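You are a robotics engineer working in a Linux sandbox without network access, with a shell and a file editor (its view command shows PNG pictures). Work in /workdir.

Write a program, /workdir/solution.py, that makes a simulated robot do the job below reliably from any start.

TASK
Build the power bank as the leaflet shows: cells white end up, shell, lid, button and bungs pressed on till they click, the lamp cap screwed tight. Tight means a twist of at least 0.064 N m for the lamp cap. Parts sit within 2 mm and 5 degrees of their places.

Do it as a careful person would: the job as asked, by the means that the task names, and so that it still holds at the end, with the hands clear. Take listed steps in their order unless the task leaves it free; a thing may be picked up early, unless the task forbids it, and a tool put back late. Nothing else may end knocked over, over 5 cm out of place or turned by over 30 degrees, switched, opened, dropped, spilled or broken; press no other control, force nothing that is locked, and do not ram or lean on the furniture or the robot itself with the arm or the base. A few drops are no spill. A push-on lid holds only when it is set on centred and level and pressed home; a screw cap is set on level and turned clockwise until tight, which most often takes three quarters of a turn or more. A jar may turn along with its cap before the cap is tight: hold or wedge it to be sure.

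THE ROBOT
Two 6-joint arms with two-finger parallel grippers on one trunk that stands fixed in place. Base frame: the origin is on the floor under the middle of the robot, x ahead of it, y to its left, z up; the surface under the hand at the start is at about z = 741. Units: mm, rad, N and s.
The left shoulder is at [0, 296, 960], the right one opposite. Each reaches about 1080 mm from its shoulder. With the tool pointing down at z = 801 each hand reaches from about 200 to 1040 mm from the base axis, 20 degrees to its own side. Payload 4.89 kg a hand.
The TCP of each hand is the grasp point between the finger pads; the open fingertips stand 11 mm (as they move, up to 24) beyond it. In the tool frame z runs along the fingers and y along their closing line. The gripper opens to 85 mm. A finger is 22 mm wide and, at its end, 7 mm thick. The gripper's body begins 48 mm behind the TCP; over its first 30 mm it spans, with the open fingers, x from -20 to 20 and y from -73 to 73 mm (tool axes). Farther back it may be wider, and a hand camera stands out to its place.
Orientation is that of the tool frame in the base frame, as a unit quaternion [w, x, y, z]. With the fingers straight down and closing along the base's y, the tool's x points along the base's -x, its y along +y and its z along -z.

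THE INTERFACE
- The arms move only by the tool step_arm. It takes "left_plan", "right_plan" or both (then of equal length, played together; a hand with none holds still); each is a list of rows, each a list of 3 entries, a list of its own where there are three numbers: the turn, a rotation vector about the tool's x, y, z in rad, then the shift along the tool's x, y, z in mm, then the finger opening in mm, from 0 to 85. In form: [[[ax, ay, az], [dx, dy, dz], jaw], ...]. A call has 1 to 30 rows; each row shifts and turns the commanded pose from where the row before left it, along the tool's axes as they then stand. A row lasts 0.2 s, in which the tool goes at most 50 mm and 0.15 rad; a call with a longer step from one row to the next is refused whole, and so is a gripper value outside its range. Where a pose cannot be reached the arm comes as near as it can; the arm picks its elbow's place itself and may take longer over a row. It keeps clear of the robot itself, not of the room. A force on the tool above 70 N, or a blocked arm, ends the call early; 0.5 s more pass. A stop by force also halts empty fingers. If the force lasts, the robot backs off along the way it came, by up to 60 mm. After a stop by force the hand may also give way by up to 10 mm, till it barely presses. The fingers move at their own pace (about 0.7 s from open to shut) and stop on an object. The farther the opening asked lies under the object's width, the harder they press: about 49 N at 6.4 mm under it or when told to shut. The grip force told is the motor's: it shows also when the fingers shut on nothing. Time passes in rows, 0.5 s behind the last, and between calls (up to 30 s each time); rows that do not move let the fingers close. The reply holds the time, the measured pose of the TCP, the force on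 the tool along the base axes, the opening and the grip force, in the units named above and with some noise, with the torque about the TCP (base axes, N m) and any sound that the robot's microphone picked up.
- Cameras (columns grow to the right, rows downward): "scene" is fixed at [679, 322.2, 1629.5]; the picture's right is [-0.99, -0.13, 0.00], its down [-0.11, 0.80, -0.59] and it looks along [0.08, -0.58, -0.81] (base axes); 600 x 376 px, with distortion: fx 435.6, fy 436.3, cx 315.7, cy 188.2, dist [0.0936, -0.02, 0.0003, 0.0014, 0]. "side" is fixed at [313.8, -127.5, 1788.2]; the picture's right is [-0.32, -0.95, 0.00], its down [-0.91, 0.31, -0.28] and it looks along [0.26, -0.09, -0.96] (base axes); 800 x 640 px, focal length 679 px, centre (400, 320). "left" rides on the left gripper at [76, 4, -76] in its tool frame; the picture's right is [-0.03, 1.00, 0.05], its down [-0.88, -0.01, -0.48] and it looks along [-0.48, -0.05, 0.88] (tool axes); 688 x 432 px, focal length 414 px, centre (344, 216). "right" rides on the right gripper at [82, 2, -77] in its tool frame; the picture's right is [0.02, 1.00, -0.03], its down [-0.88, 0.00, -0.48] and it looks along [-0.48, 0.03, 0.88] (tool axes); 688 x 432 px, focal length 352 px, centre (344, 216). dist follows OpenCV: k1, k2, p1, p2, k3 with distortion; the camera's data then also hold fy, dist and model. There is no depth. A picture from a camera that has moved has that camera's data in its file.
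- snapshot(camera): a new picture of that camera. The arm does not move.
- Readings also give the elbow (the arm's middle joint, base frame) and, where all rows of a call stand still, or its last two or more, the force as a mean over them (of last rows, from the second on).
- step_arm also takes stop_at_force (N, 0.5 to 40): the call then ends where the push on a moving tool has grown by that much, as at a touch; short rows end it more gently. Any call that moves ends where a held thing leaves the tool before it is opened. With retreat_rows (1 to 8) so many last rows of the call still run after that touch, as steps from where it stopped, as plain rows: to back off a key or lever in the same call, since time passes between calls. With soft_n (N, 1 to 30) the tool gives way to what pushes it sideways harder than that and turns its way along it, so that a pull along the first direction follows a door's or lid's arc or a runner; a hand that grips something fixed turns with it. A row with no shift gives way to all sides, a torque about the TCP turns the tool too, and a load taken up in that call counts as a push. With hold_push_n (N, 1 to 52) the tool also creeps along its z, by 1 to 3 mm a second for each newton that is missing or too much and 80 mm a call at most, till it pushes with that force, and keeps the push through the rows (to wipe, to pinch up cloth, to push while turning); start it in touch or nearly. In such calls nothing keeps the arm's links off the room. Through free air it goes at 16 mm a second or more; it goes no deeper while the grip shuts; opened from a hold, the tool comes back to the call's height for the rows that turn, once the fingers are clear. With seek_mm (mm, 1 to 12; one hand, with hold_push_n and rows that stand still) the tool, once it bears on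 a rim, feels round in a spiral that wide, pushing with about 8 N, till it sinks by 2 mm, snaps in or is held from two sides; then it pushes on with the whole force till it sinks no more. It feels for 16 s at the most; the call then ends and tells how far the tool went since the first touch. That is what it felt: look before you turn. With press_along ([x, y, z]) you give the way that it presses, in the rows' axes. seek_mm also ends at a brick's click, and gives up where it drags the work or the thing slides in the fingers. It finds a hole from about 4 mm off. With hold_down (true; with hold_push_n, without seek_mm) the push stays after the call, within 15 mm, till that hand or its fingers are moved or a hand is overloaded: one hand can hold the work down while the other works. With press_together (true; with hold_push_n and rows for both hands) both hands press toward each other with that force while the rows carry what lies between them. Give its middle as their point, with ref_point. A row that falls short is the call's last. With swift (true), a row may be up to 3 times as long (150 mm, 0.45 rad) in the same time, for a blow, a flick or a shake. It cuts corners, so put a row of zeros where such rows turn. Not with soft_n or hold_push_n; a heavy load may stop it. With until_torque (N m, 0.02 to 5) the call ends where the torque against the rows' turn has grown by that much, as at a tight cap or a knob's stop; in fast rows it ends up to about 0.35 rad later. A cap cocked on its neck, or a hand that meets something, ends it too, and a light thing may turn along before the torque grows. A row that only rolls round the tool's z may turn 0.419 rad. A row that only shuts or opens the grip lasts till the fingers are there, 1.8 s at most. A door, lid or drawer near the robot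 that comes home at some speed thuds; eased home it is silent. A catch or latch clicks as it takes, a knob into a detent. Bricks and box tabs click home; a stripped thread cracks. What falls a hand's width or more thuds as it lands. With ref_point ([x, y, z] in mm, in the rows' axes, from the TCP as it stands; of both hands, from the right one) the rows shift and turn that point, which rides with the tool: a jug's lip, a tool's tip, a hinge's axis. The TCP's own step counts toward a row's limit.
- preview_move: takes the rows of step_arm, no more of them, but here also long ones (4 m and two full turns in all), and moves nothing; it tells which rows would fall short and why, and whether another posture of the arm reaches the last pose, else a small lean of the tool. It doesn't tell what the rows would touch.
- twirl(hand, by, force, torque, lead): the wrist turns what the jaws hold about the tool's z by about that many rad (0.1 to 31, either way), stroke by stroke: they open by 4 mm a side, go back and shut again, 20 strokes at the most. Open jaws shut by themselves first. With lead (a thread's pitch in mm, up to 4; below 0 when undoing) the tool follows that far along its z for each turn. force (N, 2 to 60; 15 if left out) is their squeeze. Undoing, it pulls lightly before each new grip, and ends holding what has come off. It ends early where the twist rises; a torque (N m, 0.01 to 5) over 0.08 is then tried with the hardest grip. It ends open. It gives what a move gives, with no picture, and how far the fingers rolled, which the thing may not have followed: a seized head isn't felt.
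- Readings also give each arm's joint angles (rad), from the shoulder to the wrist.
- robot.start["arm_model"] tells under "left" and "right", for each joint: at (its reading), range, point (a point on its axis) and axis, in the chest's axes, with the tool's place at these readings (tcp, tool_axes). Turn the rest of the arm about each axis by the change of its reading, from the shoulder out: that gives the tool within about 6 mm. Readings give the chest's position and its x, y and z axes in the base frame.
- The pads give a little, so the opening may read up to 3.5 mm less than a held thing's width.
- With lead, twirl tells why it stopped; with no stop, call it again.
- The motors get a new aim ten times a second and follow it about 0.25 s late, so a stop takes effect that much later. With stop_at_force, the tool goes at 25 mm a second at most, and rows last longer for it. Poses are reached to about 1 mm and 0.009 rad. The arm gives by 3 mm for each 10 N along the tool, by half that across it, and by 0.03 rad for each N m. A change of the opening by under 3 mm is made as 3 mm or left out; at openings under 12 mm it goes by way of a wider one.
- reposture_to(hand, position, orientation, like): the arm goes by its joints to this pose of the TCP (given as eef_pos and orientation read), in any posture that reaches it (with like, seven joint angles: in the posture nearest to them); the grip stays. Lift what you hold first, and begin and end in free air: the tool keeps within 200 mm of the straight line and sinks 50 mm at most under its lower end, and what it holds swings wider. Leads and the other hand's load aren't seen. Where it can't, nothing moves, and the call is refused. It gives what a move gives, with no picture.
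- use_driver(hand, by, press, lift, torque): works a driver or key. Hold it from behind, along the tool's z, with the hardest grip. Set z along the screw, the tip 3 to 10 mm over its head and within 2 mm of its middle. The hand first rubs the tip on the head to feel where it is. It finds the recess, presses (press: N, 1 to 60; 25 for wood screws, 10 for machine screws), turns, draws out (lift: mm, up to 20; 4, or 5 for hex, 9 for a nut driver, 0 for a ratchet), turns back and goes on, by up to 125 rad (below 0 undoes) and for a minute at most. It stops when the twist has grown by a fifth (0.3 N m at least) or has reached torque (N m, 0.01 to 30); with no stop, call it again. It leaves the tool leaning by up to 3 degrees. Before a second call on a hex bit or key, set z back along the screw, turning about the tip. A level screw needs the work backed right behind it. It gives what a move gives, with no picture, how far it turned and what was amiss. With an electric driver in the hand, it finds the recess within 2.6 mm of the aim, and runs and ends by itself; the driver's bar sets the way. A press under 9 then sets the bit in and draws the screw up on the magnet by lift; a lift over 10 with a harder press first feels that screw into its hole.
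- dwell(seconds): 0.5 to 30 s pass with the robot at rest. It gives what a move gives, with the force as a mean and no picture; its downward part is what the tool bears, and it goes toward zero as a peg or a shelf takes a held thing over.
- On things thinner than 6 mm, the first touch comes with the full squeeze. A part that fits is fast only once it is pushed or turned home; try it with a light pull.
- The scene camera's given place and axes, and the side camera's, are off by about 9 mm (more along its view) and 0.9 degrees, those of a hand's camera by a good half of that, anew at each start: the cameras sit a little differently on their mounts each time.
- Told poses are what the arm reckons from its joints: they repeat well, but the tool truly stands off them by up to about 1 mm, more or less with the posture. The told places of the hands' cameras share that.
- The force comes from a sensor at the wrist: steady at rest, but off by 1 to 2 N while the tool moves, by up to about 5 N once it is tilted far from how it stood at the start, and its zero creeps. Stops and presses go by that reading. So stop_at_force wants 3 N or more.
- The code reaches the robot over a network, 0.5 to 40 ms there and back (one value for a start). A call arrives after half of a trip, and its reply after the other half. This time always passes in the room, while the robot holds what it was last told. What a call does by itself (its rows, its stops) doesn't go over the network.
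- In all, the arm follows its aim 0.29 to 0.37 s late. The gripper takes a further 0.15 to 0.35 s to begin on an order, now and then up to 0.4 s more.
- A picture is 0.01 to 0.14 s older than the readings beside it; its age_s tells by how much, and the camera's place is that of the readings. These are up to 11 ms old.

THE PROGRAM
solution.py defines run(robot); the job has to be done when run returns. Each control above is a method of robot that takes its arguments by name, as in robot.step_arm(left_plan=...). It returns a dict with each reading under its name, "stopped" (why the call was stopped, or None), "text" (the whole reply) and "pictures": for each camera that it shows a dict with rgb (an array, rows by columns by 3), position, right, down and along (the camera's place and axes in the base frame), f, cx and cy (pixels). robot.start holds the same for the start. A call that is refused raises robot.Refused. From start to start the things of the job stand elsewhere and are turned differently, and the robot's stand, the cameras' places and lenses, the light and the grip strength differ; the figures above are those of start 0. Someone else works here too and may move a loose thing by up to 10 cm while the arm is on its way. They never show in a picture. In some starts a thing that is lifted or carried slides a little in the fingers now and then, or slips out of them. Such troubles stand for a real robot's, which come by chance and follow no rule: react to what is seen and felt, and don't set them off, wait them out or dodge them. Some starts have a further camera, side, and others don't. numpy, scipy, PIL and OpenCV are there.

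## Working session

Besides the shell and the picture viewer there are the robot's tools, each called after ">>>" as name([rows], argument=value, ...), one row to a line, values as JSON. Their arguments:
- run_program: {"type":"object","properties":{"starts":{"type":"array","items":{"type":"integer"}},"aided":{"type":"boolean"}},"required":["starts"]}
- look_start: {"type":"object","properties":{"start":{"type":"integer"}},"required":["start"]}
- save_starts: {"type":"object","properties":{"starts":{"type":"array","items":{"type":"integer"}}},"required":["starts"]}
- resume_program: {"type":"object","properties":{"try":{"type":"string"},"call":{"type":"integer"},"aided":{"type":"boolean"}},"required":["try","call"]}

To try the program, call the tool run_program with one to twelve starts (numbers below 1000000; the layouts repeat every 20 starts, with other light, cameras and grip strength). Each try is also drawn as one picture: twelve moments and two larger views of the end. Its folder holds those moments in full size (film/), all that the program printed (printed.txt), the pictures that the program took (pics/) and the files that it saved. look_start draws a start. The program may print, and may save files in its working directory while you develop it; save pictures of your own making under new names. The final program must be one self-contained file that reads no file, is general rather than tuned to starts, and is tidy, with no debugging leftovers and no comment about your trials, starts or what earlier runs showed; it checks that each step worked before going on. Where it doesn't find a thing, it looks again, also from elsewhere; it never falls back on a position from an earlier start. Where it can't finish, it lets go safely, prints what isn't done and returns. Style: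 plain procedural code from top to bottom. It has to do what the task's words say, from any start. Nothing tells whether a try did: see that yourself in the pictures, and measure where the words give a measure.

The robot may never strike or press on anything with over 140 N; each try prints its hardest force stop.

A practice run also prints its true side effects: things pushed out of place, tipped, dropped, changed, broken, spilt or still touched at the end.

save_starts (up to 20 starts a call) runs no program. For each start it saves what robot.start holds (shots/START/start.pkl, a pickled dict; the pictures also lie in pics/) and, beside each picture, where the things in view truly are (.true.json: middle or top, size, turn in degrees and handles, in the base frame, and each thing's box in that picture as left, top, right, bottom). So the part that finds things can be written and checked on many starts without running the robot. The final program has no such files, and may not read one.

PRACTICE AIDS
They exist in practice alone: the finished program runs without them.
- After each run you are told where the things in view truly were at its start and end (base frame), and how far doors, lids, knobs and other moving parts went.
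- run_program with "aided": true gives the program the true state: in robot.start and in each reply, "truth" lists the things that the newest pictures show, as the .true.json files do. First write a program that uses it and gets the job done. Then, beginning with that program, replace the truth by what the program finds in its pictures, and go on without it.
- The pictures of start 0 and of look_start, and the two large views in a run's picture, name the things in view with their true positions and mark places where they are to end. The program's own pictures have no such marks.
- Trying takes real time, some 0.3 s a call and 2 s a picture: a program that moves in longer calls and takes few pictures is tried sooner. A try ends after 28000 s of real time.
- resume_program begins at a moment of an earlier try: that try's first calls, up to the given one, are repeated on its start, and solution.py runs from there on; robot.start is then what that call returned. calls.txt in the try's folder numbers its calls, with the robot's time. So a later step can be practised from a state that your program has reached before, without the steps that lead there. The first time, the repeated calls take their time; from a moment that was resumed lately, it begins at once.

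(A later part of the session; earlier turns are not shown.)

```bash
cd /workdir/dev; cat src/g_find.py
```

```text
# ---------------------------------------------------------------- finding the parts

def hull_of(kind, pose=STANDING):
    return apply(pose, PARTS[kind]["hull"] * STATE["scale"])


def middle_of(kind, pose):
    corners = hull_of(kind)
    return apply(pose, (corners.min(0) + corners.max(0)) / 2)


def resting(kind, rest, point, yaw, lift=0.0):
    """The pose of a part that lies in this way with its middle over a point of the table."""
    solids = np.array(PARTS[kind]["solids"]) * STATE["scale"]
    foot = (solids[:, :3] @ rest[2, :3] - solids[:, 3:6] @ np.abs(rest[2, :3])).min()
    x, y, _ = middle_of(kind, rest)
    return upright([*point[:2], STATE["table"] + lift - foot], yaw) @ shift(-x, -y, 0) @ rest


def coat_of(kind):
    return [body * STATE["scale"] for body in PARTS[kind].get("coat", [PARTS[kind]["hull"]])]


def held_loops(kind):
    return PARTS[kind].get("held", PARTS[kind]["loops"])


def loops_for(kind, pose):
    return held_loops(kind) if abs(pose[2, 2]) < 0.7 else PARTS[kind]["loops"]


def end_for_end(kind, pose):
    return pose @ shift(*2 * coat_of(kind)[0].mean(0)) @ DOWN


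def padded(thing, margin):
    corners = hull_of(thing["kind"])
    return apply(thing["pose"], corners + margin * np.sign(np.round(corners - corners.mean(0), 3)))


def loose(kind):
    return [thing for thing in STATE["things"] if thing["kind"] == kind and not thing["fitted"]]


def fitted(kind):
    return [thing for thing in STATE["things"] if thing["kind"] == kind and thing["fitted"]]


def missing():
    return [kind for kind, part in PARTS.items() if len(loose(kind) + fitted(kind)) < part["count"]]


def forget(thing):
    STATE["things"] = [other for other in STATE["things"] if other is not thing]


def things_gap(balls, things):
    """The least distance from the balls to these things."""
    least = 99.0
    for thing in things:
        local = apply(invert(thing["pose"]), balls[:, :3])
        if (length(local) - balls[:, 3]).min() < 125 + least:
            solids = np.array(PARTS[thing["kind"]]["solids"])[:, None] * STATE["scale"]
            outside = np.abs(local - solids[..., :3]) - solids[..., 3:6]
            beside = outside[..., :2] + solids[..., 6:]
            beside = length(np.maximum(beside, 0)) + np.minimum(beside.max(-1), 0) - solids[..., 6]
            both = np.stack([beside, outside[..., 2]], -1)
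            least = min(least, (length(np.maximum(both, 0)) + np.minimum(both.max(-1), 0) - balls[:, 3]).min())
    return least


def blob_guesses(kind, view):
    """Poses whose silhouettes cover a patch of the part's colour."""
    part = PARTS[kind]
    mask = cv2.morphologyEx(painted(view, part["colour"]).astype(np.uint8), cv2.MORPH_OPEN, np.ones((2, 2)))
    for contour in cv2.findContours(mask, cv2.RETR_EXTERNAL, cv2.CHAIN_APPROX_SIMPLE)[0]:
        blob = cv2.convexHull(contour).astype(np.float32) - 0.5
        area, (centre, _, _) = cv2.contourArea(blob), cv2.minAreaRect(blob)
        for rest in part["sought"] if area > 25 else []:
            start = on_level(view, centre, middle_of(kind, resting(kind, rest, (0, 0), 0))[2])

            def misfit(x):
                outline = silhouette(view, hull_of(kind, resting(kind, rest, start[:2] + x[:2], x[2] / 30)))
                common = cv2.intersectConvexConvex(blob, outline)[0]
                return 1 - common / (area + cv2.contourArea(outline) - common)

            first = min((np.array([0, 0, 30 * yaw]) for yaw in np.arange(0, np.pi, 0.2)), key=misfit)
            if misfit(first) < 0.62:
                best = minimize(misfit, first, method="Nelder-Mead",
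                                options={"initial_simplex": first + 3 * np.eye(4, 3), "xatol": .3, "fatol": .01})
                if best.fun < 0.45:
                    yield resting(kind, rest, start[:2] + best.x[:2], best.x[2] / 30)


def shade(view, pose, marks):
    """How bright these points of a part show against the table; hidden ones count as in between."""
    points, grey = apply(pose, marks * STATE["scale"]), channel(view, "grey")
    return np.where(shows(view, points), sample(grey, project(view, points)) / np.median(grey[::8, ::8]), 0.7).mean()


def guesses(kind, view):
    """The poses at which a picture seems to show such a part."""
    table, scale = STATE["table"], STATE["scale"]
    if "sought" in PARTS[kind]:
        yield from blob_guesses(kind, view)
    if kind == "cell":
        for point in spots(view, table + 2 + 64 * scale, 7 * scale, 1):
            pose = resting(kind, STANDING, point, 0, 2)
            if painted(view, "purple")[paint(view, hull_of(kind, pose)) > 0].mean() > 0.1:
                yield pose
    if kind == "board":
        for stand in STATE["stands"][-3:]:
            for middle in (-42, 0, 42):
                yield best_of([view], PORTS, [
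                    resting(kind, STANDING, apply(stand, [(middle + x) * scale, y, 0]), yaw_of(stand) + yaw, 4)
                    for x in range(-10, 11) for y in range(-6, 7) for yaw in (-0.1, 0, 0.1)])
    if kind == "lid":
        for point in spots(view, table + 17 * scale, 8.4 * scale, 1)[:30]:
            poses = [upright([*point[:2], table], yaw) @ shift(-NECK_X * scale, 0, 0)
                     for yaw in np.arange(0, 2 * np.pi, 0.03)]
            if shade(view, poses[0], circle(19, 11.5, NECK_X)) < 0.6:
                yield min(poses, key=lambda pose: shade(view, pose, box(80, 48, 11.5, 11.5, 24)))
    if kind == "cap":
        for point in spots(view, table + 11 * scale, 13.5 * scale, 1)[:40]:
            yield resting(kind, STANDING, point, 0)
    if kind == "spacer":
        holes = spots(view, table + 5 + 10 * scale, 5.4 * scale, -1)
        for pose, _, _ in grids(holes, (0.93 * scale, 1.07 * scale))[:12:4]:
            yield resting(kind, STANDING, pose[:3, 3], yaw_of(pose), 5)


def overturned(kind, view):
    """The poses at which a picture seems to show the hollow of the cap or the pockets of the spacer."""
    scale = STATE["scale"]
    points = spots(view, STATE["table"] + 15.5 * scale, 10 * scale, -1)
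    if kind == "cap":
        return [resting(kind, DOWN, point, 0) for point in points[:30]]
    return [resting(kind, DOWN, pose[:3, 3], yaw_of(pose))
            for pose, _, _ in grids(points, (0.9 * scale, 1.1 * scale))[:12:4]]


def slanted_spacers(view):
    """The poses at which a picture seems to show the spacer's two rows of holes or of pockets, at any slant."""
    scale = STATE["scale"]
    model = np.array([[x, y, 0] for y in (-13, 13) for x in (-37.5, 37.5)]) * scale
    for radius, z, facing in ((5, 10, 1), (9, 0, -1)):
        points = spots(view, STATE["table"] + 20 * scale, radius * scale, -1)[:60]
        rows = [points[[i, j]] for i, j in zip(*np.nonzero(np.abs(length(points[:, None] - points) / scale - 73) < 22))
                if length(np.linspace(points[i], points[j], 4)[:, None] - points).min(1).max() < 3.5]
        for near, far in [(near, far) for near in rows if near[0, 0] < near[1, 0] for far in rows]:
            steps = (far - near) / scale
            apart = facing * np.cross(unit(near[1] - near[0]), steps[0])[2]
            if apart > 11 and length(steps[0]) < 36 and length(steps[1] - steps[0]) < 7:
                flat = (project(view, np.r_[near, far]) - view["centre"]) / view["f"]
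                _, turns, places, _ = cv2.solvePnPGeneric(model, flat, np.eye(3), None, flags=cv2.SOLVEPNP_IPPE)
                for turn, place in zip(turns, places):
                    yield eye(view) @ shift(*place.ravel()) @ spin(*turn.ravel()) @ shift(0, 0, -z * scale)


def port_pairs(kind, view):
    """The poses at which a picture seems to show the two ports of the standing board."""
    points = spots(view, STATE["table"] + 4 + 73 * STATE["scale"], 3.5 * STATE["scale"], -1)
    for i, j in zip(*np.nonzero(np.triu(np.abs(length(points[:, None] - points) - 24 * STATE["scale"]) < 7))):
        x, y, _ = points[j] - points[i]
        yield resting(kind, STANDING, (points[i] + points[j]) / 2, np.arctan2(x, -y), 4)


def upside_down(views, shell):
    """Whether the shell's large letters, which belong above the small ones, show below them."""
    rows = np.array([[[x, 27.5, side * z] for x in range(-44, 45)] for side in (1, -1) for z in (6, 8, 10, 12, 19)])
    middle, evidence = shell @ shift(*middle_of("shell", STANDING)), 0.0
    for view in views:
        source = apply(invert(middle), eye(view)[:3, 3])
        points = apply(middle, rows * [1, np.sign(source[1]), 1] * STATE["scale"])
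        seen = shows(view, points).all(0)
        if abs(source[1]) > 30 + 0.35 * length(source) and seen.mean() > 0.5:
            shades = sample(view["rgb"], project(view, points))[:, seen, 0].mean(1).reshape(2, 5)
            above, below = shades[:, :4].mean(1) - shades[:, 4]
            evidence += below - above
    return evidence > 5


def refined(kind, views, pose, reaches=(6, 3, 2), askew=False):
    """A part's pose fitted to the pictures, and the share of its outline that they bear out."""
    axes = upright(middle_of(kind, pose), yaw_of(pose))
    if askew:
        return fit(views, held_loops(kind), pose, axes, [4, 4, 1.5, 0.04, 0.04, 0.1], reaches)[:2]
    standing = tilt_of(pose) < 0.5
    lean = 0.04 if standing and kind in CARDS else 0
    lift = 4.0 if kind in ("spacer", "plate") else 2.0 if standing and kind == "cell" else 0.3
    turn = 0 if standing and PARTS[kind]["turns"] is ALL_ROUND else 0.15
    pose, share, _, _ = fit(views, PARTS[kind]["loops"], pose, axes, [6, 6, lift, 0, lean, turn], reaches)
    if lean:
        top = shift(*2 * middle_of(kind, STANDING))
        pose = upright((pose @ top)[:3, 3], yaw_of(pose)) @ invert(top)
    if kind == "shell" and upside_down(views, pose):
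        pose = end_for_end(kind, pose)
    return pose, share


def detect(kind, views, finder=guesses):
    """All that looks like this part, as (pose, share), the likeliest first."""
    found = []
    for view in views:
        for pose in finder(kind, view):
            middle = middle_of(kind, pose)
            if on_bench(view, middle) and not any(length(middle - middle_of(kind, other)) < 9 and share > 0.75
                                                  for other, share in found):
                pose, share = refined(kind, [view], pose)
                if share > 0.5:
                    witnesses = [one for one in views if one is view or shows(one, hull_of(kind, pose)).mean() > 0.6]
                    found.append(refined(kind, witnesses, pose, (5, 3, 2)))
    return [(pose, share) for pose, share in best_apart(kind, found) if share > 0.4]


def best_apart(kind, found):
    """Of (pose, merit) pairs, the best at each place, best first."""
    best = []
    for pose, merit in sorted(found, key=lambda item: -item[1]):
        if all(length(middle_of(kind, pose) - middle_of(kind, other)) > 15 for other, _ in best):
            best.append((pose, merit))
    return best


def on_bench(view, point):
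    """Whether a point lies over the free table and not on or behind a leaflet, whose drawings look like parts."""
    for leaflet, low, high in (STATE["leaflet"], STATE["next leaflet"]):
        source, end = apply(invert(leaflet), [eye(view)[:3, 3], point])
        crossing = source + (end - source) * source[2] / (source[2] - end[2])
        if end[2] < (10 if end[1] > 25 else 0) < source[2] and ((low < crossing) & (crossing < high))[:2].all():
            return False
    x, y, _ = apply(invert(STATE["bench"]), point)
    return NEXT_X - 180 < x < WALL_X and FRONT_Y < y < WALL_Y


def foreign(pose):
    """Whether this place lies among the things of the next job."""
    return (invert(STATE["bench"]) @ pose)[0, 3] < NEXT_X


def find_leaflet(views):
    """Narrows the room kept for the leaflet to where its edges show. Tells whether they did."""
    def edges(size):
        return [trace(rectangle(420, 297, 0, 0, 148.5) * size / STATE["scale"], "grey")]

    pose = best_of(views, edges(1), [STATE["bench"] @ upright([0, y, 0], yaw) @ spin(1.08, 0, 0)
                                     for y in range(160, 240) for yaw in np.arange(-0.04, 0.041, 0.01)])
    grown = best_of(views, edges(1), [pose @ shift(x, 0, 0) @ np.diag([size, size, 1, 1]) for x in range(-150, 151, 3)
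                                      for size in np.arange(0.88, 1.125, 0.01)])
    size, pose[:3, 3] = length(grown[:3, 0]), grown[:3, 3]
    pose, share, _, _ = fit(views, edges(size), pose, upright(pose[:3, 3], yaw_of(pose)), [5, 5, 0, 0.02, 0, 0.02])
    if share > 0.5:
        STATE["leaflet"] = pose, (-212 * size, -3, -150), (212 * size, 300 * size, 1)
    return share > 0.5


def add_loose(kind, pose, share=1.0, **more):
    STATE["things"].append({"kind": kind, "pose": pose, "share": share,
                            "fitted": False, "askew": False, "fetched": False, **more})


def unclaimed(kind, pose):
    """Whether no known thing stands where this part seems to be."""
    middle = np.array([[*middle_of(kind, pose)[:2], STATE["table"] + z, 0] for z in (3, 8, 12, 30)])
    return things_gap(middle, STATE["things"]) > 1.5


def take_stock(views):
    """Lists the missing parts that the pictures show, but for those that may have fallen."""
    for kind in missing():
        for pose, share in [] if kind in STATE["astray"] else detect(kind, views):
            wanted = PARTS[kind]["count"] - len(fitted(kind)) - len(loose(kind))
            if unclaimed(kind, pose) and not foreign(pose) and (wanted > 0 or wanted > -2 and share > 0.7):
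                add_loose(kind, pose, share)
                if kind in CARDS:
                    STATE["stands"].append(pose)


def survey():
    """Looks the whole table over, from other places each time. Returns the pictures."""
    take_turn("right")
    bench, (turn, nudge) = STATE["bench"], ((0, 0), (0.5, 40), (-0.5, -40), (1.2, 0))[STATE["surveys"] % 4]
    STATE["surveys"] += 1
    views = [look_at("right", apply(bench, [x + nudge, y + nudge / 2, 0]), yaw_of(bench) + np.pi / 2 + turn, 0.25, 440)
             for x, y in ((-310, -170), (-310, 150), (-30, 150), (250, 150), (250, -170), (-30, -170))]
    return [view for view in views if view]


def find_parts():
    """Finds the leaflet and lists the loose parts."""
    found = False
    for _ in range(2):
        if missing() or not found:
            views = survey()
            found = found or find_leaflet(views)
            take_stock(views)
            note("missing", missing(), found, STATE["scale"], STATE["table"])


# ---------------------------------------------------------------- finding a part that has fallen or been moved

def stray_paint(kind, view):
    """The picture as 1 where the part's colour shows on no known thing like it, 0 where it may be hidden, else -1."""
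    evidence = -np.float32(view["free"])
    for thing in STATE["things"]:
        paint(view, padded(thing, 0), evidence, -0.2)
    mask = cv2.morphologyEx(np.uint8(painted(view, PARTS[kind]["colour"])), cv2.MORPH_CLOSE, np.ones((3, 3)))
    cv2.drawContours(evidence, cv2.findContours(mask, cv2.RETR_EXTERNAL, cv2.CHAIN_APPROX_SIMPLE)[0], -1, 1, -1)
    for other in WARM if kind in WARM else (kind,):
        for thing in loose(other) + (fitted(other) if other in SMALL or kind not in SMALL else []):
            paint(view, padded(thing, 2), evidence, 0)
    return {**view, "rgb": evidence}


def stray_points(marked):
    """For each patch of colour, the point on its line of sight that the other pictures bear out best."""
    heights, points = np.arange(2, 125, 2), []
    blurred = [cv2.blur(view["rgb"], (7, 7)) for view in marked]
    for view in marked:
        _, _, stats, centres = cv2.connectedComponentsWithStats(np.uint8(view["rgb"] > 0))
        for centre in centres[1:][stats[1:, cv2.CC_STAT_AREA] > 25]:
            ray = np.array([on_level(view, centre, STATE["table"] + z) for z in heights])
            votes = sum(sample(image, project(other, ray)) for other, image in zip(marked, blurred)) - heights / 120
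            point = ray[votes > votes.max() - 0.15].mean(0)
            if votes.max() > 0.3 and on_bench(view, point):
                points.append((votes.max(), point))
    return distinct(points)


def distinct(voted):
    """Of (votes, point) pairs, the points that lie apart, best first."""
    points = [point for _, point in sorted(voted, key=lambda item: -item[0])]
    return [point for i, point in enumerate(points) if all(length(point - other) > 9 for other in points[:i])]


def lone_spots(views):
    """The points, at any height, where the pictures show a bright spot of the cap's size on darker ground."""
    def contrast(view, points):
        circles = np.array([circle(3, 0), circle(19, 0)]) * STATE["scale"]
        inner, ring = (sample(channel(view, "grey"), project(view, points[:, None] + one)) for one in circles)
        return np.clip(inner.mean(1) / (np.sort(ring)[:, -3] + 1) - 1, -0.3, 0.3) * shows(view, points)

    heights, voted = np.arange(8, 125, 2), []
    for view in views:
        for point in np.vstack([spots(view, STATE["table"] + z, 10 * STATE["scale"], 1) for z in (20, 95)]):
            if contrast(view, point[None])[0] > 0.05:
                ray = np.array([on_level(view, project(view, point), STATE["table"] + z) for z in heights])
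                votes = sum(contrast(other, ray) for other in views)
                point = ray[votes > votes.max() - 0.1].mean(0)
                voted += [(votes.max(), point)] if on_bench(view, point) else []
    return distinct(voted)


def tumbled_caps(views):
    """The poses at which the pictures seem to show the cap, at any height and any slant."""
    nudges = np.array([shift(x, y, z) for x in range(-6, 7, 2) for y in range(-6, 7, 2) for z in range(-15, 7, 3)])
    turns = [STANDING, DOWN] + [spin(0, 0, yaw) @ spin(0, slant, 0)
                                for slant, step in ((0.7, 3), (np.pi / 2, 1), (2.4, 3)) for yaw in ALL_ROUND[::step]]
    for point in lone_spots(views)[:6]:
        groups = [nudges @ shift(*point) @ turn @ shift(*-middle_of("cap", STANDING)) for turn in turns]
        scores = np.array([edge_scores(views, held_loops("cap"), group) for group in groups])
        for best in np.argsort(-scores.max(1))[:2]:
            yield groups[best][scores[best].argmax()]


def off_table(kind, pose):
    """How far the part would sink into the table or, up to 3 mm, float over it."""
    return abs(min(apply(pose, np.vstack(coat_of(kind)))[:, 2].min() - STATE["table"], 3))


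def silhouette_fits(kind, marked, point, rounds):
    """Poses near a point in which the part covers its colour in the pictures, as (pose, merit), best first."""
    coat = coat_of(kind)
    centre = coat[0].mean(0)
    radius, patches = length(np.vstack(coat) - centre).max(), []
    for view in marked:
        zoom = 28 / radius * length(eye(view)[:3, 3] - point) / view["f"]
        offset = 40 - zoom * project(view, point)
        patches.append({**view, "f": zoom * view["f"], "centre": zoom * view["centre"] + offset,
                        "rgb": cv2.warpAffine(view["rgb"], np.column_stack([zoom * np.eye(2), offset]), (80, 80))})
    evidence = np.array([patch["rgb"] for patch in patches])
    coloured, bare = np.maximum(evidence, 0).ravel(), np.maximum(-evidence, 0).ravel()

    def placed(turn, x):
        return shift(*point + radius * x[:3]) @ spin(*x[3:]) @ turn @ shift(*-centre)

    def overlap(pose):
        cover = np.zeros_like(evidence)
        for patch, mask in zip(patches, cover):
            for body in coat:
                paint(patch, apply(pose, body), mask)
        return cover.ravel() @ coloured / (1 + coloured.sum() + cover.ravel() @ bare) - 0.01 * off_table(kind, pose)

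    groups = [[spin(0, 0, yaw) @ rest @ flip for yaw in ALL_ROUND]
              for rest in (STANDING, ON_END, ON_SIDE)
              for flip in (STANDING, DOWN if rest is ON_END else spin(np.pi, 0, 0))]
    groups += [[spin(*turn) for turn in Rotation.random(100, random_state=seed).as_rotvec()] for seed in range(3)]
    poses = []
    for group in groups:
        x = np.zeros(6)
        turn = max(group, key=lambda turn: overlap(placed(turn, x)))
        for stride in (0.2, -0.08)[:rounds]:
            x = minimize(lambda x: -overlap(placed(turn, x)), x, method="Nelder-Mead",
                         options={"initial_simplex": x + stride * np.eye(7, 6), "maxfev": 160}).x
        poses.append(placed(turn, x))
    return sorted([(pose, overlap(pose)) for pose in poses], key=lambda item: -item[1])


def end_contrast(kind, views, pose):
    """How clearly the marks of the part's end show where this pose has them; below 0 if they should and do not."""
    name, high, low, facing = PARTS[kind]["ends"]
    points, contrasts = apply(pose, np.array([high, low]) * STATE["scale"]), []
    for view in views:
        slant = facing * unit(eye(view)[:3, 3] - points[1].mean(0)) @ pose[:3, 2] if facing else 1
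        if slant > 0.3 and shows(view, points).all():
            (high, low), grey = (sample(channel(view, one), project(view, points)).mean(1) for one in (name, "grey"))
            contrasts.append((high - low) / grey.sum() - 0.13)
    return max(contrasts, default=0.0)


def right_way_round(kind, views, pose):
    """Of the poses with this silhouette, the one that the marks show, or else the handiest, fitted to the edges."""
    ways = np.linspace(-0.2, 0.2, 27) * max(20, np.ptp(hull_of(kind)[:, 2]))
    poses = [best_of(views, held_loops(kind), [end @ upright([0, 0, way], yaw) for way in ways])
             for yaw in (BOTH_WAYS if kind == "lid" else (0,)) for end in (pose, end_for_end(kind, pose))]
    poses, shares = zip(*[refined(kind, views, pose, (5, 3, 2), askew=True) for pose in poses])
    pose = poses[kind == "shell" and bool(upside_down(views, poses[0]))]
    if "ends" in PARTS[kind]:
        note("ends", *[end_contrast(kind, views, pose) for pose in poses], "shares", *shares)
        pose = poses[np.argmax([end_contrast(kind, views, pose) + share / 2 + 0.03 * pose[2, 2]
                                for pose, share in zip(poses, shares)])]
    if kind == "divider":
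        pose = max(poses, key=lambda pose: pose[:3, 2] @ (unit(STATE["right"]["base"] - pose[:3, 3]) + [0, 0, 3]))
    if PARTS[kind]["turns"] is ALL_ROUND:
        pose = pose @ spin(0, 0, np.arctan2(pose[2, 1], pose[2, 0]))
    return pose


def ranged(views, loops, view, pose):
    """The pose moved along one picture's line of sight to where all of them bear it out best."""
    return best_of(views, loops, [shift(*way * unit((eye(view) - pose)[:3, 3])) @ pose for way in range(-12, 40)])


def sightings(kind, views, near=None):
    """Where the pictures show such a part that is not on the list, however it lies, as (pose, merit), best first.

    Near a given point, each is worked out with care.
    """
    found = []
    if "colour" in PARTS[kind]:
        marked = [stray_paint(kind, view) for view in views]
        points = [point for point in stray_points(marked) if near is None or length((point - near)[:2]) < 50]
        found = [silhouette_fits(kind, marked, point, 0)[0] for point in points[:25]]
        if found and near is not None:
            found = silhouette_fits(kind, marked, points[np.argmax([merit for _, merit in found])], 2)
    else:
        loops = PARTS[kind]["loops"]
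        starts = [ranged(views, loops, view, pose)
                  for view in views for finder in (guesses, overturned) for pose, _ in detect(kind, [view], finder)[:3]]
        starts = [pose for pose in starts if unclaimed(kind, pose)]
        if kind == "cap":
            starts += tumbled_caps(views)
        else:
            starts += [ranged(views, loops, view, pose) for view in views for pose in slanted_spacers(view)
                       if on_bench(view, pose[:3, 3])]
        if kind in STATE["astray"]:
            falls = [shift(0, 0, -fall) @ STATE["astray"][kind] for fall in range(-15, 130)]
            starts.append(best_of(views, loops_for(kind, falls[0]), falls))
        for pose in starts:
            if near is None or length((pose[:3, 3] - near)[:2]) < 50:
                witnesses = [view for view in views if shows(view, hull_of(kind, pose)).mean() > 0.5]
                found.append(fit(witnesses, loops_for(kind, pose), pose, pose, [4, 4, 4, 0.1, 0.1, 0.1])[:2])
    return sorted(found, key=lambda item: -item[1])


def goal_of(step):
    return fitted("holder")[0]["pose"] @ shift(*np.multiply(step["place"], STATE["scale"]))


def slots_of(kind):
    return [goal_of(step) for step in STEPS if step["kind"] == kind and kind in CARDS]


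def sits_at(kind, pose, goal):
    misses = np.r_[(pose - goal)[:2, 3], (hull_of(kind, pose) - hull_of(kind, goal))[:, 2]]
    return np.abs(misses).max() < 4 and tilt_of(pose) < 0.12


def seen_at(kind, views, goal, least):
    """The pose in which at least this share of the part's outline shows at its goal, or None."""
    if kind in CARDS:
        loops = PARTS[kind]["loops"]
        start = best_of(views, loops, [goal @ spin(0, lean, 0) for lean in np.arange(-0.07, 0.071, 0.005)])
        pose, share, _, _ = fit(views, loops, start, goal, [0.3, 1, 2, 0, 0.03, 0.02])
    else:
        pose, share, _, _ = fit(views, held_loops(kind)[kind == "cell":], goal, goal, [2, 2, 2, 0, 0, 0.03])
    note("SEEN", kind, share, six(invert(goal) @ pose))
    return pose if share > least and sits_at(kind, pose, goal) else None


def look_round(point, turns, tilt, distance, low=False):
    take_turn("right")
    views = [look_at("right", point, heading_to("right", point) + turn, tilt, distance, low=low) for turn in turns]
    return [view for view in views if view]


def examine(kind, pose, merit):
    """How well close pictures all round a sighted part bear it out, from 0 to 2, and its pose in them."""
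    point, found = middle_of(kind, pose), []
    views = look_round(point, (2.3, 0.8, -0.8, -2.3), -0.3, 190 + length(np.ptp(hull_of(kind), axis=0)), low=True)
    if kind in CARDS and tilt_of(pose) < 0.01 and refined(kind, views, pose)[1] > 0.7:
        return 2.0, refined(kind, views, pose)[0]       # it stands in a slot, which hides its foot
    for pose, merit in sightings(kind, views, point)[:9 if kind in SMALL else 1] + [(pose, merit / 2)]:
        pose = right_way_round(kind, views, pose)
        share = refined(kind, views, pose, (2,), askew=True)[1]
        note("examined", kind, merit, share, six(invert(STATE["bench"]) @ pose)[:3], np.degrees(tilt_of(pose)))
        found.append((merit + share - (0.6 if kind in SMALL else 0.3) * foreign(pose), pose))
    return max(found, key=lambda item: item[0] - 0.1 * off_table(kind, item[1]) * (kind in SMALL))


def search(kind):
    """Looks for a part round the place where it was last, then all over the table, and lists it if it is found."""
    last, seen, best, found = STATE["astray"].get(kind), [], 1.0, None
    sure = 1.5 if kind in SMALL else 1.3
    for attempt in range(3):
        if attempt or last is None:
            views = survey()
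        else:
            views = look_round(np.r_[middle_of(kind, last)[:2], STATE["table"] + 20], (1.1, 0, -1.1), 0.2, 360)
        take_stock(views)
        if last is None and loose(kind):
            return
        for slot in slots_of(kind):
            if seen_at(kind, views, slot, 0.45) is not None:
                best, found = 2.0, slot
        finder = port_pairs if kind == "board" else guesses
        standing = [(pose, share) for pose, share in detect(kind, views, finder) if unclaimed(kind, pose)]
        leads = best_apart(kind, sightings(kind, views))[:4] + standing[:3]
        for pose, merit in sorted(leads, key=lambda item: foreign(item[0]) - item[1]):
            middle = middle_of(kind, pose)
            note("sighting", kind, merit, apply(invert(STATE["bench"]), middle))
            if best < sure and merit > 0.3 and all(length(middle - other) > 20 for other in seen):
                seen.append(middle)
                best, found = max((best, found), examine(kind, pose, merit), key=lambda item: item[0])
        if best >= sure:
            break
    STATE["astray"].pop(kind, None)
    if found is None:
        take_stock(views)
    else:
        adopt(kind, found)


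def squared(kind, pose):
    """The pose as lying square on a face, and on the table, if it nearly does."""
    middle, axis = shift(*middle_of(kind, pose)), pose[:3, np.abs(pose[2, :3]).argmax()]
    square = middle @ spin(*np.cross(axis, [0, 0, np.sign(axis[2])])) @ invert(middle) @ pose
    if length(hull_of(kind, pose) - hull_of(kind, square)).max() > (4 if kind in CARDS else 2.5):
        return pose
    lift = (square - resting(kind, spin(*rotation_vector(square)), (0, 0), 0))[2, 3]
    return shift(0, 0, -lift if lift < 2 else 0) @ square


def adopt(kind, pose):
    """Lists a part as it was found."""
    pose = squared(kind, pose)
    askew = tilt_of(pose) > 0.02
    add_loose(kind, pose if askew else upright(pose[:3, 3], yaw_of(pose)), askew=askew)
```

```bash
cd /workdir/dev; grep -n "def lose" -A10 src/*.py; cat src/h_grasp.py; ls ../runs | tail -30
```

```text
src/d_move.py:42:def lose(kind, pose, why):
src/d_move.py-43-    """Gives up this go, and notes that the part has to be looked for, starting from this pose."""
src/d_move.py-44-    STATE["astray"][kind] = pose
src/d_move.py-45-    raise Trouble(f"the {kind} {why}")
src/d_move.py-46-
src/d_move.py-47-
src/d_move.py-48-def follow(hand, poses, jaw=None, **options):
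src/d_move.py-49-    """Plays the poses as rows. Tells whether a stop ended them."""
src/d_move.py-50-    arm = STATE[hand]
src/d_move.py-51-    if jaw is not None:
src/d_move.py-52-        arm["jaw"] = float(np.clip(jaw, 0, 85))
# ---------------------------------------------------------------- choosing a grip

def grip_of(hold):
    """The tool's pose in the part's frame."""
    scale = STATE["scale"]
    tool = DOWN @ spin(0, hold["tilt"], 0)
    pad = apply(tool, [[x, 0, tip_depth(hold["width"] * scale) - z] for x in range(-11, 12) for z in range(30)])
    lift = hold["low"] * scale - pad[:, 2].min()
    middle = pad[pad[:, 2] + lift <= hold["high"] * scale, 0].mean()
    place = upright([*np.multiply(hold["point"], scale), lift], hold["yaw"])
    return invert(hold["frame"]) @ place @ shift(hold["aside"] - middle, 0, 0) @ tool


def jaw_for(hold):
    return min(85.0, hold["width"] * STATE["scale"] + hold["spare"])


def hand_gap(tool, jaw, things):
    """The room in mm that the hand has to spare from the table and these things."""
    balls = moved_balls(tool, hand_balls(jaw))
    large = balls[:, 3] > 10
    balls[:, 3] += 3 * large
    return min((balls[:, 2] - balls[:, 3] - 12 * large).min() - STATE["table"] + 2.5, things_gap(balls, things))


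def backed(tool, distance):
    return tool @ shift(0, 0, -distance)


def pads_apart(tool, other):
    return length(apply(tool, PADS) - apply(other, PADS)).mean()


def holds_of(kind, pose, askew=False):
    """The holds on a part. If it lies askew, the same faces may also be taken from whichever side is up."""
    holds = PARTS[kind]["holds"]
    for plain in [way for way in holds if askew and way["tilt"] == way["aside"] == 0]:
        centre = invert(plain["frame"]) @ upright([*plain["point"], (plain["low"] + plain["high"]) / 2], plain["yaw"])
        up = (pose @ centre)[2]
        frame = invert(centre @ spin(0, np.arctan2(up[0], up[2]), 0))
        (x, y, z), frame[:3, 3] = -frame[:3, 3], 0
        margin, steep = (-0.7, (.3, -.3)) if kind == "divider" else (1.5, STEEP)    # only a pad's corner holds it
        low = max(z - 7, apply(frame, PARTS[kind]["hull"])[:, 2].min() + margin)
        tilts = FLAT + (-.57, -.75) + steep
        holds = holds + pinch(plain["width"], low, z + 1, [(x, y)], BOTH_WAYS, tilts, (0, -3, 3), plain["cost"],
                              frame=frame, spare=9, squeeze=plain["squeeze"], fetch=plain["fetch"])
    return [{**way, "grip": grip_of(way)} for way in holds]


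def access(hand, kind, pose, hold, others):
    """The best way to have this hold on a part at this pose, as (cost, tool pose), or (infinity, None)."""
    jaw, grip = jaw_for(hold), hold["grip"]
    best = np.inf, None
    for turn in PARTS[kind]["turns"]:
        tool = pose @ spin(0, 0, turn) @ grip
        if tool[2, 2] > -0.4 or abs(tool[2, 1]) > 0.7:
            continue
        cost = 0.3 * abs(roll_of(hand, tool)) + 10 * abs(tool[2, 1])
        cost += sum(15 / (1 + (pads_apart(snag, tool) / 12) ** 2) for snag in STATE["snags"])
        if cost >= best[0]:
            continue
        room = min(room_gap(hand, place, jaw) for place in (tool, raised(backed(tool, LOOK_BACK), jaw)))
        if room > 5:
            gap = min(hand_gap(tool, hold["width"] * STATE["scale"], others),
                      hand_gap(backed(tool, LOOK_BACK), 85, others),
                      *[hand_gap(backed(tool, back), jaw, others) for back in (0, 12, 25, 45)])
            sweep = np.vstack([moved_balls(backed(tool, back), hand_balls(jaw)) for back in range(0, 16, 3)])
            own = things_gap(sweep, [{"kind": kind, "pose": pose}])
            cost += 0.2 * max(0, 20 - room) + 2 * max(0, 3 - gap, 2 - own) + 0.1 * max(0, 10 - gap)
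            if min(gap, own) > 0.3 and cost < best[0]:
                best = cost, tool
    return best


def plan(thing, goals, fetching=False, pose=None, among=None):
    """The best hand and hold to take a thing from where it is, or from a given pose, to one of the goals, or None."""
    kind, others = thing["kind"], [other for other in among or STATE["things"] if other is not thing]
    pose = thing["pose"] if pose is None else pose
    best = {"cost": np.inf}
    for hold in sorted(holds_of(kind, pose, thing["askew"]), key=lambda hold: hold["cost"]):
        for hand, extra in (("right", 0), ("left", 3 if fetching or kind in CARDS else np.inf)):
            cost = hold["cost"] + extra + STATE[hand]["shy"]
            if cost < best["cost"] and "reckoning" in STATE[hand] and (fetching or not hold["fetch"]):
                taking, take = access(hand, kind, pose, hold, others)
                for goal, far in goals:
                    if cost + taking + far < best["cost"]:
                        putting, put = access(hand, kind, goal, hold, others)
                        if cost + taking + far + putting < best["cost"]:
                            best = {"cost": cost + taking + far + putting, "hand": hand, "hold": hold, "take": take,
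                                    "goal": put @ invert(hold["grip"])}
    return best if "hand" in best else None


063_start238
064_start236
065_start229
066_start230
067_start240
067_start241
067_start242
067_start243
067_start244
067_start245
067_start246
067_start247
068_start242
069_start247
070_start247
071_start245
072_start241
073_start246
074_start248
074_start249
074_start250
074_start251
074_start252
074_start253
074_start254
074_start255
074_start256
074_start257
074_start258
074_start259
```

```bash
cd /workdir/dev; cat w.py; cat hook.py; grep -n "SEEN board" -B6 ../runs/063_start238/notes.txt | cut -c1-200; ls ../runs/074_start248/pics | tr '\n' ' '
```

```text
exec(open('/workdir/dev/off.py').read())
def S(r,s,n=None):
    d=rundir(r,s); f=sorted(glob.glob(d+'/s????.pkl'))[-1] if n is None else f'{d}/s{n:04d}.pkl'
    use(pickle.load(open(f,'rb'))); STATE.setdefault('knocks',0); return int(f[-8:-4])
def B(p): return apply(invert(STATE['bench']),p).round()
def parked():
    for h in OTHER:
        STATE[h]['aim']=rolled_pose(h,np.array([370,450 if h=='left' else -170,1230.]),np.array([0,0,-1.]),0); note_parked(h)
def surveys(old=True):
    for s in range(20,40) if old else []:
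        vs=views(s,'survey'); use(vs[-1][2]); STATE['scale']=vs[0][2]['scale']; yield s,[v[1] for v in vs]
    for d in sorted(glob.glob('/workdir/runs/02[68]_*')):
        vs=[]
        for n in nums(d):
            v=V(d,n)
            if 'survey' in v['tag']: vs.append(v)
            if len(vs)==6: break
        yield int(d.split('start')[1]),vs
def recal(r,s):
    """state after find_holder, from a final-build run's pictures (needs save_starts)"""
    global look_at,take_turn
    st=pickle.load(open(f'/workdir/shots/{s}/start.pkl','rb')); d=rundir(r,s)
    STATE.clear(); STATE.update(reply=st,table=741.,scale=1.,things=[],astray={},stands=[],snags=[],sounds=[],knocks=0,surveys=0)
    for h in OTHER: STATE[h]=read_arm(st,h); note_parked(h)
    ns=iter(sorted(int(os.path.basename(f).split('_')[0]) for f in glob.glob(d+'/pics/*_right.png'))[1:])
    look_at=lambda *a,**k: P(d,next(ns)); take_turn=lambda h:None
    find_holder(); return d


import pickle as _pickle, time as _time
np.set_printoptions(precision=2, suppress=True, linewidth=160)
_C = {"call": 0, "truth": None}
class _Spy:
    def __init__(self, robot):
        self._robot, self.start, self.Refused = robot, robot.start, robot.Refused
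    def __getattr__(self, name):
        def call(**k):
            r = getattr(self._robot, name)(**k)
            _C["call"] += 1
            _C["truth"] = r.get("truth")
            if name == "snapshot":
                _C["raw"] = r["pictures"][k["camera"]]["rgb"]
            else:
                with open("log.txt", "a") as f:
                    h = "left" if "left_plan" in k or k.get("hand") == "left" else "right"
                    extra = [l for l in r["text"].split("\n") if not l.startswith(("time_s", "left_", "right_", "chest")) and "joints allow" not in l]
                    print(_C["call"], name[:5], h[0], {a: b for a, b in k.items() if "plan" not in a} or "", r["time_s"], r[h + "_eef_pos"], "F", r[h + "_force"], "M", r[h + "_moment"], "o", r[h + "_opening"], r[h + "_grasp_force"], " | ".join(extra), file=f)
            return r
        return call
def _state():
    state = {k: v for k, v in STATE.items() if k not in ("robot", "reply")}
    state["reply"] = {k: v for k, v in STATE["reply"].items() if k not in ("pictures", "arm_model")}
    for h in ("left", "right"):
        if state[h]["load"]:
            state[h] = {**state[h], "load": {k: v for k, v in state[h]["load"].items() if k != "view"}}
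    return state
_snap = snap
def snap(hand):
    view = _snap(hand)
    raw = {k: view[k] for k in ("hand", "told", "f", "centre", "jaw")}
    raw["png"] = cv2.imencode(".png", _C["raw"])[1]
    import inspect as _i
    tag = "/".join(f.function for f in _i.stack(0)[1:4])
    _pickle.dump({"view": raw, "state": _state(), "truth": _C["truth"], "tag": tag}, open("v%04d.pkl" % _C["call"], "wb"))
    return view
def mark(name=""):
    _pickle.dump(_state(), open("s%04d.pkl" % _C["call"], "wb"))
def note(*a):
    with open("notes.txt", "a") as f:
        print(_C["call"], *[round(float(x), 2) if isinstance(x, (float, np.floating)) else x for x in a], file=f)
def noted(name, value):
    note(name, value); return value
def six(pose):
    return np.r_[pose[:3, 3], np.degrees(rotation_vector(pose))].round(1)
def patch_state():
    if "bench" in STATE: STATE.setdefault("next leaflet", (STATE["bench"] @ EASEL, (-1100, 0, -150), (-490, 330, 0)))
    for k, v in dict(knocks=0, snags=[], astray={}, surveys=1).items(): STATE.setdefault(k, v)
    STATE["right"].setdefault("reckoning", np.eye(4))
    if STATE["left"].get("calibrated"): STATE["left"].setdefault("reckoning", np.eye(4))
    for h in OTHER: STATE[h].setdefault("shy", 0); STATE[h].setdefault("trail", [])
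    for t in STATE["things"]: t.setdefault("askew", False); t.setdefault("fetched", False)
    for h in OTHER:
        if STATE[h].get("load"): STATE[h]["load"].setdefault("taken", STATE[h]["load"]["grip"])
    _f = [t for t in STATE.get("things", []) if t.get("fitted") and t["kind"] != "holder"]
    if not any("step" in t for t in _f):
        for t, st in zip(sorted(_f, key=lambda t: [s["kind"] for s in STEPS].index(t["kind"])), STEPS): t["step"] = st
def build():
    try:
        for _ in range(globals().get("_STEPS", 99)):
            if not steps_left() or not persist(fit_next): break
    except (Trouble, Stuck) as trouble:
        print(trouble)
    for hand in OTHER:
        retire(hand)
    print("left:", len(steps_left()))
_run = run
def run(robot):
    spy = _Spy(robot)
    if "_RESUME" in globals():
        _C["call"] = _RESUME[0]
        STATE.update(_pickle.loads(_RESUME[1]), robot=spy)
        if "right_eef_pos" in robot.start:
            STATE["reply"] = robot.start
        patch_state()
        return globals().get("resumed", build)()
    return _run(spy)
58-288 SEEN divider 0.77 [-0.1 -0.2 -0.5 -0.  -0.3 -0.1]
59-292 board right 0 0 cost 1.11 share 1.0 [ 1.   0.2 -0.1  0.   0.  -0. ] z 3.66
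60-303 last look 0.55
61-304 grip 0.45 [-0.4, 0.1, 0.5]
62-307 in hand 0.81 0.81 [-0.   0.3 -0.   2. ] 
63-310 down 0 0 -0.62 None
64:316 SEEN board 1.0 [-0.1 -0.2 -0.   0.   0.9 -0.2]
000_left.json 000_left.png 000_right.json 000_right.png 000_scene.json 000_scene.png 000_side.json 000_side.png 005_right.json 005_right.png 008_right.json 008_right.png 010_right.json 010_right.png 013_right.json 013_right.png 015_right.json 015_right.png 018_right.json 018_right.png 020_right.json 020_right.png 023_right.json 023_right.png 025_right.json 025_right.png 028_right.json 028_right.png 030_right.json 030_right.png 033_right.json 033_right.png 035_right.json 035_right.png 040_left.json 040_left.png 042_left.json 042_left.png 045_left.json 045_left.png 047_left.json 047_left.png 050_left.json 050_left.png 052_left.json 052_left.png 058_right.json 058_right.png 060_right.json 060_right.png 063_right.json 063_right.png 070_right.json 070_right.png 075_right.json 075_right.png 092_right.json 092_right.png 094_right.json 094_right.png 100_right.json 100_right.png 1025_right.json 1025_right.png 105_right.json 105_right.png 1119_right.json 1119_right.png 1121_right.json 1121_right.png 1123_right.json 1123_right.png 1126_right.json 1126_right.png 1128_right.json 1128_right.png 1130_right.json 1130_right.png 1132_right.json 1132_right.png 1135_right.json 1135_right.png 1138_right.json 1138_right.png 113_right.json 113_right.png 1140_right.json 1140_right.png 1142_right.json 1142_right.png 1145_right.json 1145_right.png 1147_right.json 1147_right.png 1149_right.json 1149_right.png 1151_right.json 1151_right.png 1153_right.json 1153_right.png 1156_right.json 1156_right.png 1158_right.json 1158_right.png 115_right.json 115_right.png 1160_right.json 1160_right.png 1162_right.json 1162_right.png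 1164_right.json 1164_right.png 1167_right.json 1167_right.png 1169_right.json 1169_right.png 1171_right.json 1171_right.png 1173_right.json 1173_right.png 1175_right.json 1175_right.png 1178_right.json 1178_right.png 1180_right.json 1180_right.png 1182_right.json 1182_right.png 1186_right.json 1186_right.png 1188_right.json 1188_right.png 118_right.json 118_right.png 1190_right.json 1190_right.png 1193_right.json 1193_right.png 1195_right.json 1195_right.png 1197_right.json 1197_right.png 1199_right.json 1199_right.png 1201_right.json 1201_right.png 1203_right.json 1203_right.png 1205_right.json 1205_right.png 1207_right.json 1207_right.png 1209_right.json 1209_right.png 120_right.json 120_right.png 1211_right.json 1211_right.png 1213_right.json 1213_right.png 1215_right.json 1215_right.png 1218_right.json 1218_right.png 1221_right.json 1221_right.png 1223_right.json 1223_right.png 1232_right.json 1232_right.png 1246_right.json 1246_right.png 1248_right.json 1248_right.png 1250_right.json 1250_right.png 1253_right.json 1253_right.png 1255_right.json 1255_right.png 1257_right.json 1257_right.png 1259_right.json 1259_right.png 1261_right.json 1261_right.png 1263_right.json 1263_right.png 1265_right.json 1265_right.png 1280_right.json 1280_right.png 1294_right.json 1294_right.png 1296_right.json 1296_right.png 1298_right.json 1298_right.png 1301_right.json 1301_right.png 1303_right.json 1303_right.png 1305_right.json 1305_right.png 1307_right.json 1307_right.png 1309_right.json 1309_right.png 1319_right.json 1319_right.png 1327_right.json 1327_right.png 132_right.json 132_right.png 1375_right.json 1375_right.png 137_right.json 137_right.png 146_right.json 146_right.png 1475_right.json 1475_right.png 1487_right.json 1487_right.png 1489_right.json 1489_right.png 148_right.json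 148_right.png 1491_right.json 1491_right.png 1495_right.json 1495_right.png 1497_right.json 1497_right.png 1499_right.json 1499_right.png 1501_right.json 1501_right.png 1503_right.json 1503_right.png 1517_right.json 1517_right.png 151_right.json 151_right.png 1528_right.json 1528_right.png 153_right.json 153_right.png 1559_right.json 1559_right.png 158_right.json 158_right.png 163_right.json 163_right.png 1655_right.json 1655_right.png 1665_right.json 1665_right.png 1667_right.json 1667_right.png 1669_right.json 1669_right.png 1673_right.json 1673_right.png 1675_right.json 1675_right.png 1677_right.json 1677_right.png 1679_right.json 1679_right.png 1681_right.json 1681_right.png 1689_right.json 1689_right.png 1701_right.json 1701_right.png 170_right.json 170_right.png 172_right.json 172_right.png 1740_right.json 1740_right.png 175_right.json 175_right.png 177_right.json 177_right.png 1821_right.json 1821_right.png 182_right.json 182_right.png 1831_right.json 1831_right.png 1833_right.json 1833_right.png 1835_right.json 1835_right.png 1838_right.json 1838_right.png 1840_right.json 1840_right.png 1842_right.json 1842_right.png 1844_right.json 1844_right.png 1846_right.json 1846_right.png 1858_right.json 1858_right.png 1864_right.json 1864_right.png 187_right.json 187_right.png 1907_right.json 1907_right.png 1993_right.json 1993_right.png 1995_right.json 1995_right.png 1997_right.json 1997_right.png 2004_right.json 2004_right.png 2008_right.json 2008_right.png 2018_right.json 2018_right.png 201_right.json 201_right.png 2020_right.json 2020_right.png 2023_right.json 2023_right.png 2025_right.json 2025_right.png 2036_right.json 2036_right.png 203_right.json 203_right.png 2041_right.json 2041_right.png 2043_right.json 2043_right.png 2045_right.json 2045_right.png 2047_right.json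 2047_right.png 2049_right.json 2049_right.png 2051_right.json 2051_right.png 2054_right.json 2054_right.png 2057_left.json 2057_left.png 2059_left.json 2059_left.png 205_right.json 205_right.png 2064_left.json 2064_left.png 2068_left.json 2068_left.png 2084_right.json 2084_right.png 2087_right.json 2087_right.png 208_right.json 208_right.png 2098_right.json 2098_right.png 2102_right.json 2102_right.png 2115_right.json 2115_right.png 2117_right.json 2117_right.png 2119_right.json 2119_right.png 2121_right.json 2121_right.png 2123_right.json 2123_right.png 2132_right.json 2132_right.png 2137_right.json 2137_right.png 213_right.json 213_right.png 2146_right.json 2146_right.png 2150_left.json 2150_left.png 2153_left.json 2153_left.png 2157_left.json 2157_left.png 2161_left.json 2161_left.png 2179_right.json 2179_right.png 217_right.json 217_right.png 2181_right.json 2181_right.png 2192_right.json 2192_right.png 2196_right.json 2196_right.png 2223_right.json 2223_right.png 2225_right.json 2225_right.png 2227_right.json 2227_right.png 2229_right.json 2229_right.png 2234_right.json 2234_right.png 2238_right.json 2238_right.png 2249_right.json 2249_right.png 2251_right.json 2251_right.png 2262_right.json 2262_right.png 2266_right.json 2266_right.png 2278_right.json 2278_right.png 2280_right.json 2280_right.png 2287_right.json 2287_right.png 2292_right.json 2292_right.png 2305_right.json 2305_right.png 2307_right.json 2307_right.png 231_right.json 231_right.png 2321_right.json 2321_right.png 2323_right.json 2323_right.png 2325_right.json 2325_right.png 2327_right.json 2327_right.png 2338_right.json 2338_right.png 2342_right.json 2342_right.png 234_right.json 234_right.png 236_right.json 236_right.png 2374_right.json 2374_right.png 2376_right.json 2376_right.png 2378_right.json 2378_right.png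 2382_right.json 2382_right.png 2386_right.json 2386_right.png 238_right.json 238_right.png 2396_right.json 2396_right.png 2398_right.json 2398_right.png 2409_right.json 2409_right.png 2413_right.json 2413_right.png 246_right.json 246_right.png 251_right.json 251_right.png 265_right.json 265_right.png 267_right.json 267_right.png 269_right.json 269_right.png 271_right.json 271_right.png 283_right.json 283_right.png 287_right.json 287_right.png 299_right.json 299_right.png 301_right.json 301_right.png 304_right.json 304_right.png 306_right.json 306_right.png 317_right.json 317_right.png 321_right.json 321_right.png 335_right.json 335_right.png 337_right.json 337_right.png 339_right.json 339_right.png 342_right.json 342_right.png 352_right.json 352_right.png 356_right.json 356_right.png 363_right.json 363_right.png 376_right.json 376_right.png 378_right.json 378_right.png 380_right.json 380_right.png 383_right.json 383_right.png 389_right.json 389_right.png 393_right.json 393_right.png 404_right.json 404_right.png 406_right.json 406_right.png 408_right.json 408_right.png 410_right.json 410_right.png 412_right.json 412_right.png 415_right.json 415_right.png 418_right.json 418_right.png 420_right.json 420_right.png 422_right.json 422_right.png 424_right.json 424_right.png 426_right.json 426_right.png 433_right.json 433_right.png 444_right.json 444_right.png 490_right.json 490_right.png 581_right.json 581_right.png 589_right.json 589_right.png 633_right.json 633_right.png 738_right.json 738_right.png 740_right.json 740_right.png 742_right.json 742_right.png 745_right.json 745_right.png 747_right.json 747_right.png 749_right.json 749_right.png 751_right.json 751_right.png 755_right.json 755_right.png 757_right.json 757_right.png 759_right.json 759_right.png 761_right.json 761_right.png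 764_right.json 764_right.png 767_right.json 767_right.png 769_right.json 769_right.png 771_right.json 771_right.png 774_right.json 774_right.png 776_right.json 776_right.png 778_right.json 778_right.png 781_right.json 781_right.png 784_right.json 784_right.png 786_right.json 786_right.png 788_right.json 788_right.png 790_right.json 790_right.png 792_right.json 792_right.png 794_right.json 794_right.png 796_right.json 796_right.png 798_right.json 798_right.png 800_right.json 800_right.png 802_right.json 802_right.png 805_right.json 805_right.png 807_right.json 807_right.png 810_right.json 810_right.png 812_right.json 812_right.png 814_right.json 814_right.png 816_right.json 816_right.png 818_right.json 818_right.png 820_right.json 820_right.png 822_right.json 822_right.png 825_right.json 825_right.png 827_right.json 827_right.png 829_right.json 829_right.png 831_right.json 831_right.png 833_right.json 833_right.png 835_right.json 835_right.png 850_right.json 850_right.png 862_right.json 862_right.png 888_right.json 888_right.png 983_right.json 983_right.png 995_right.json 995_right.png 
```

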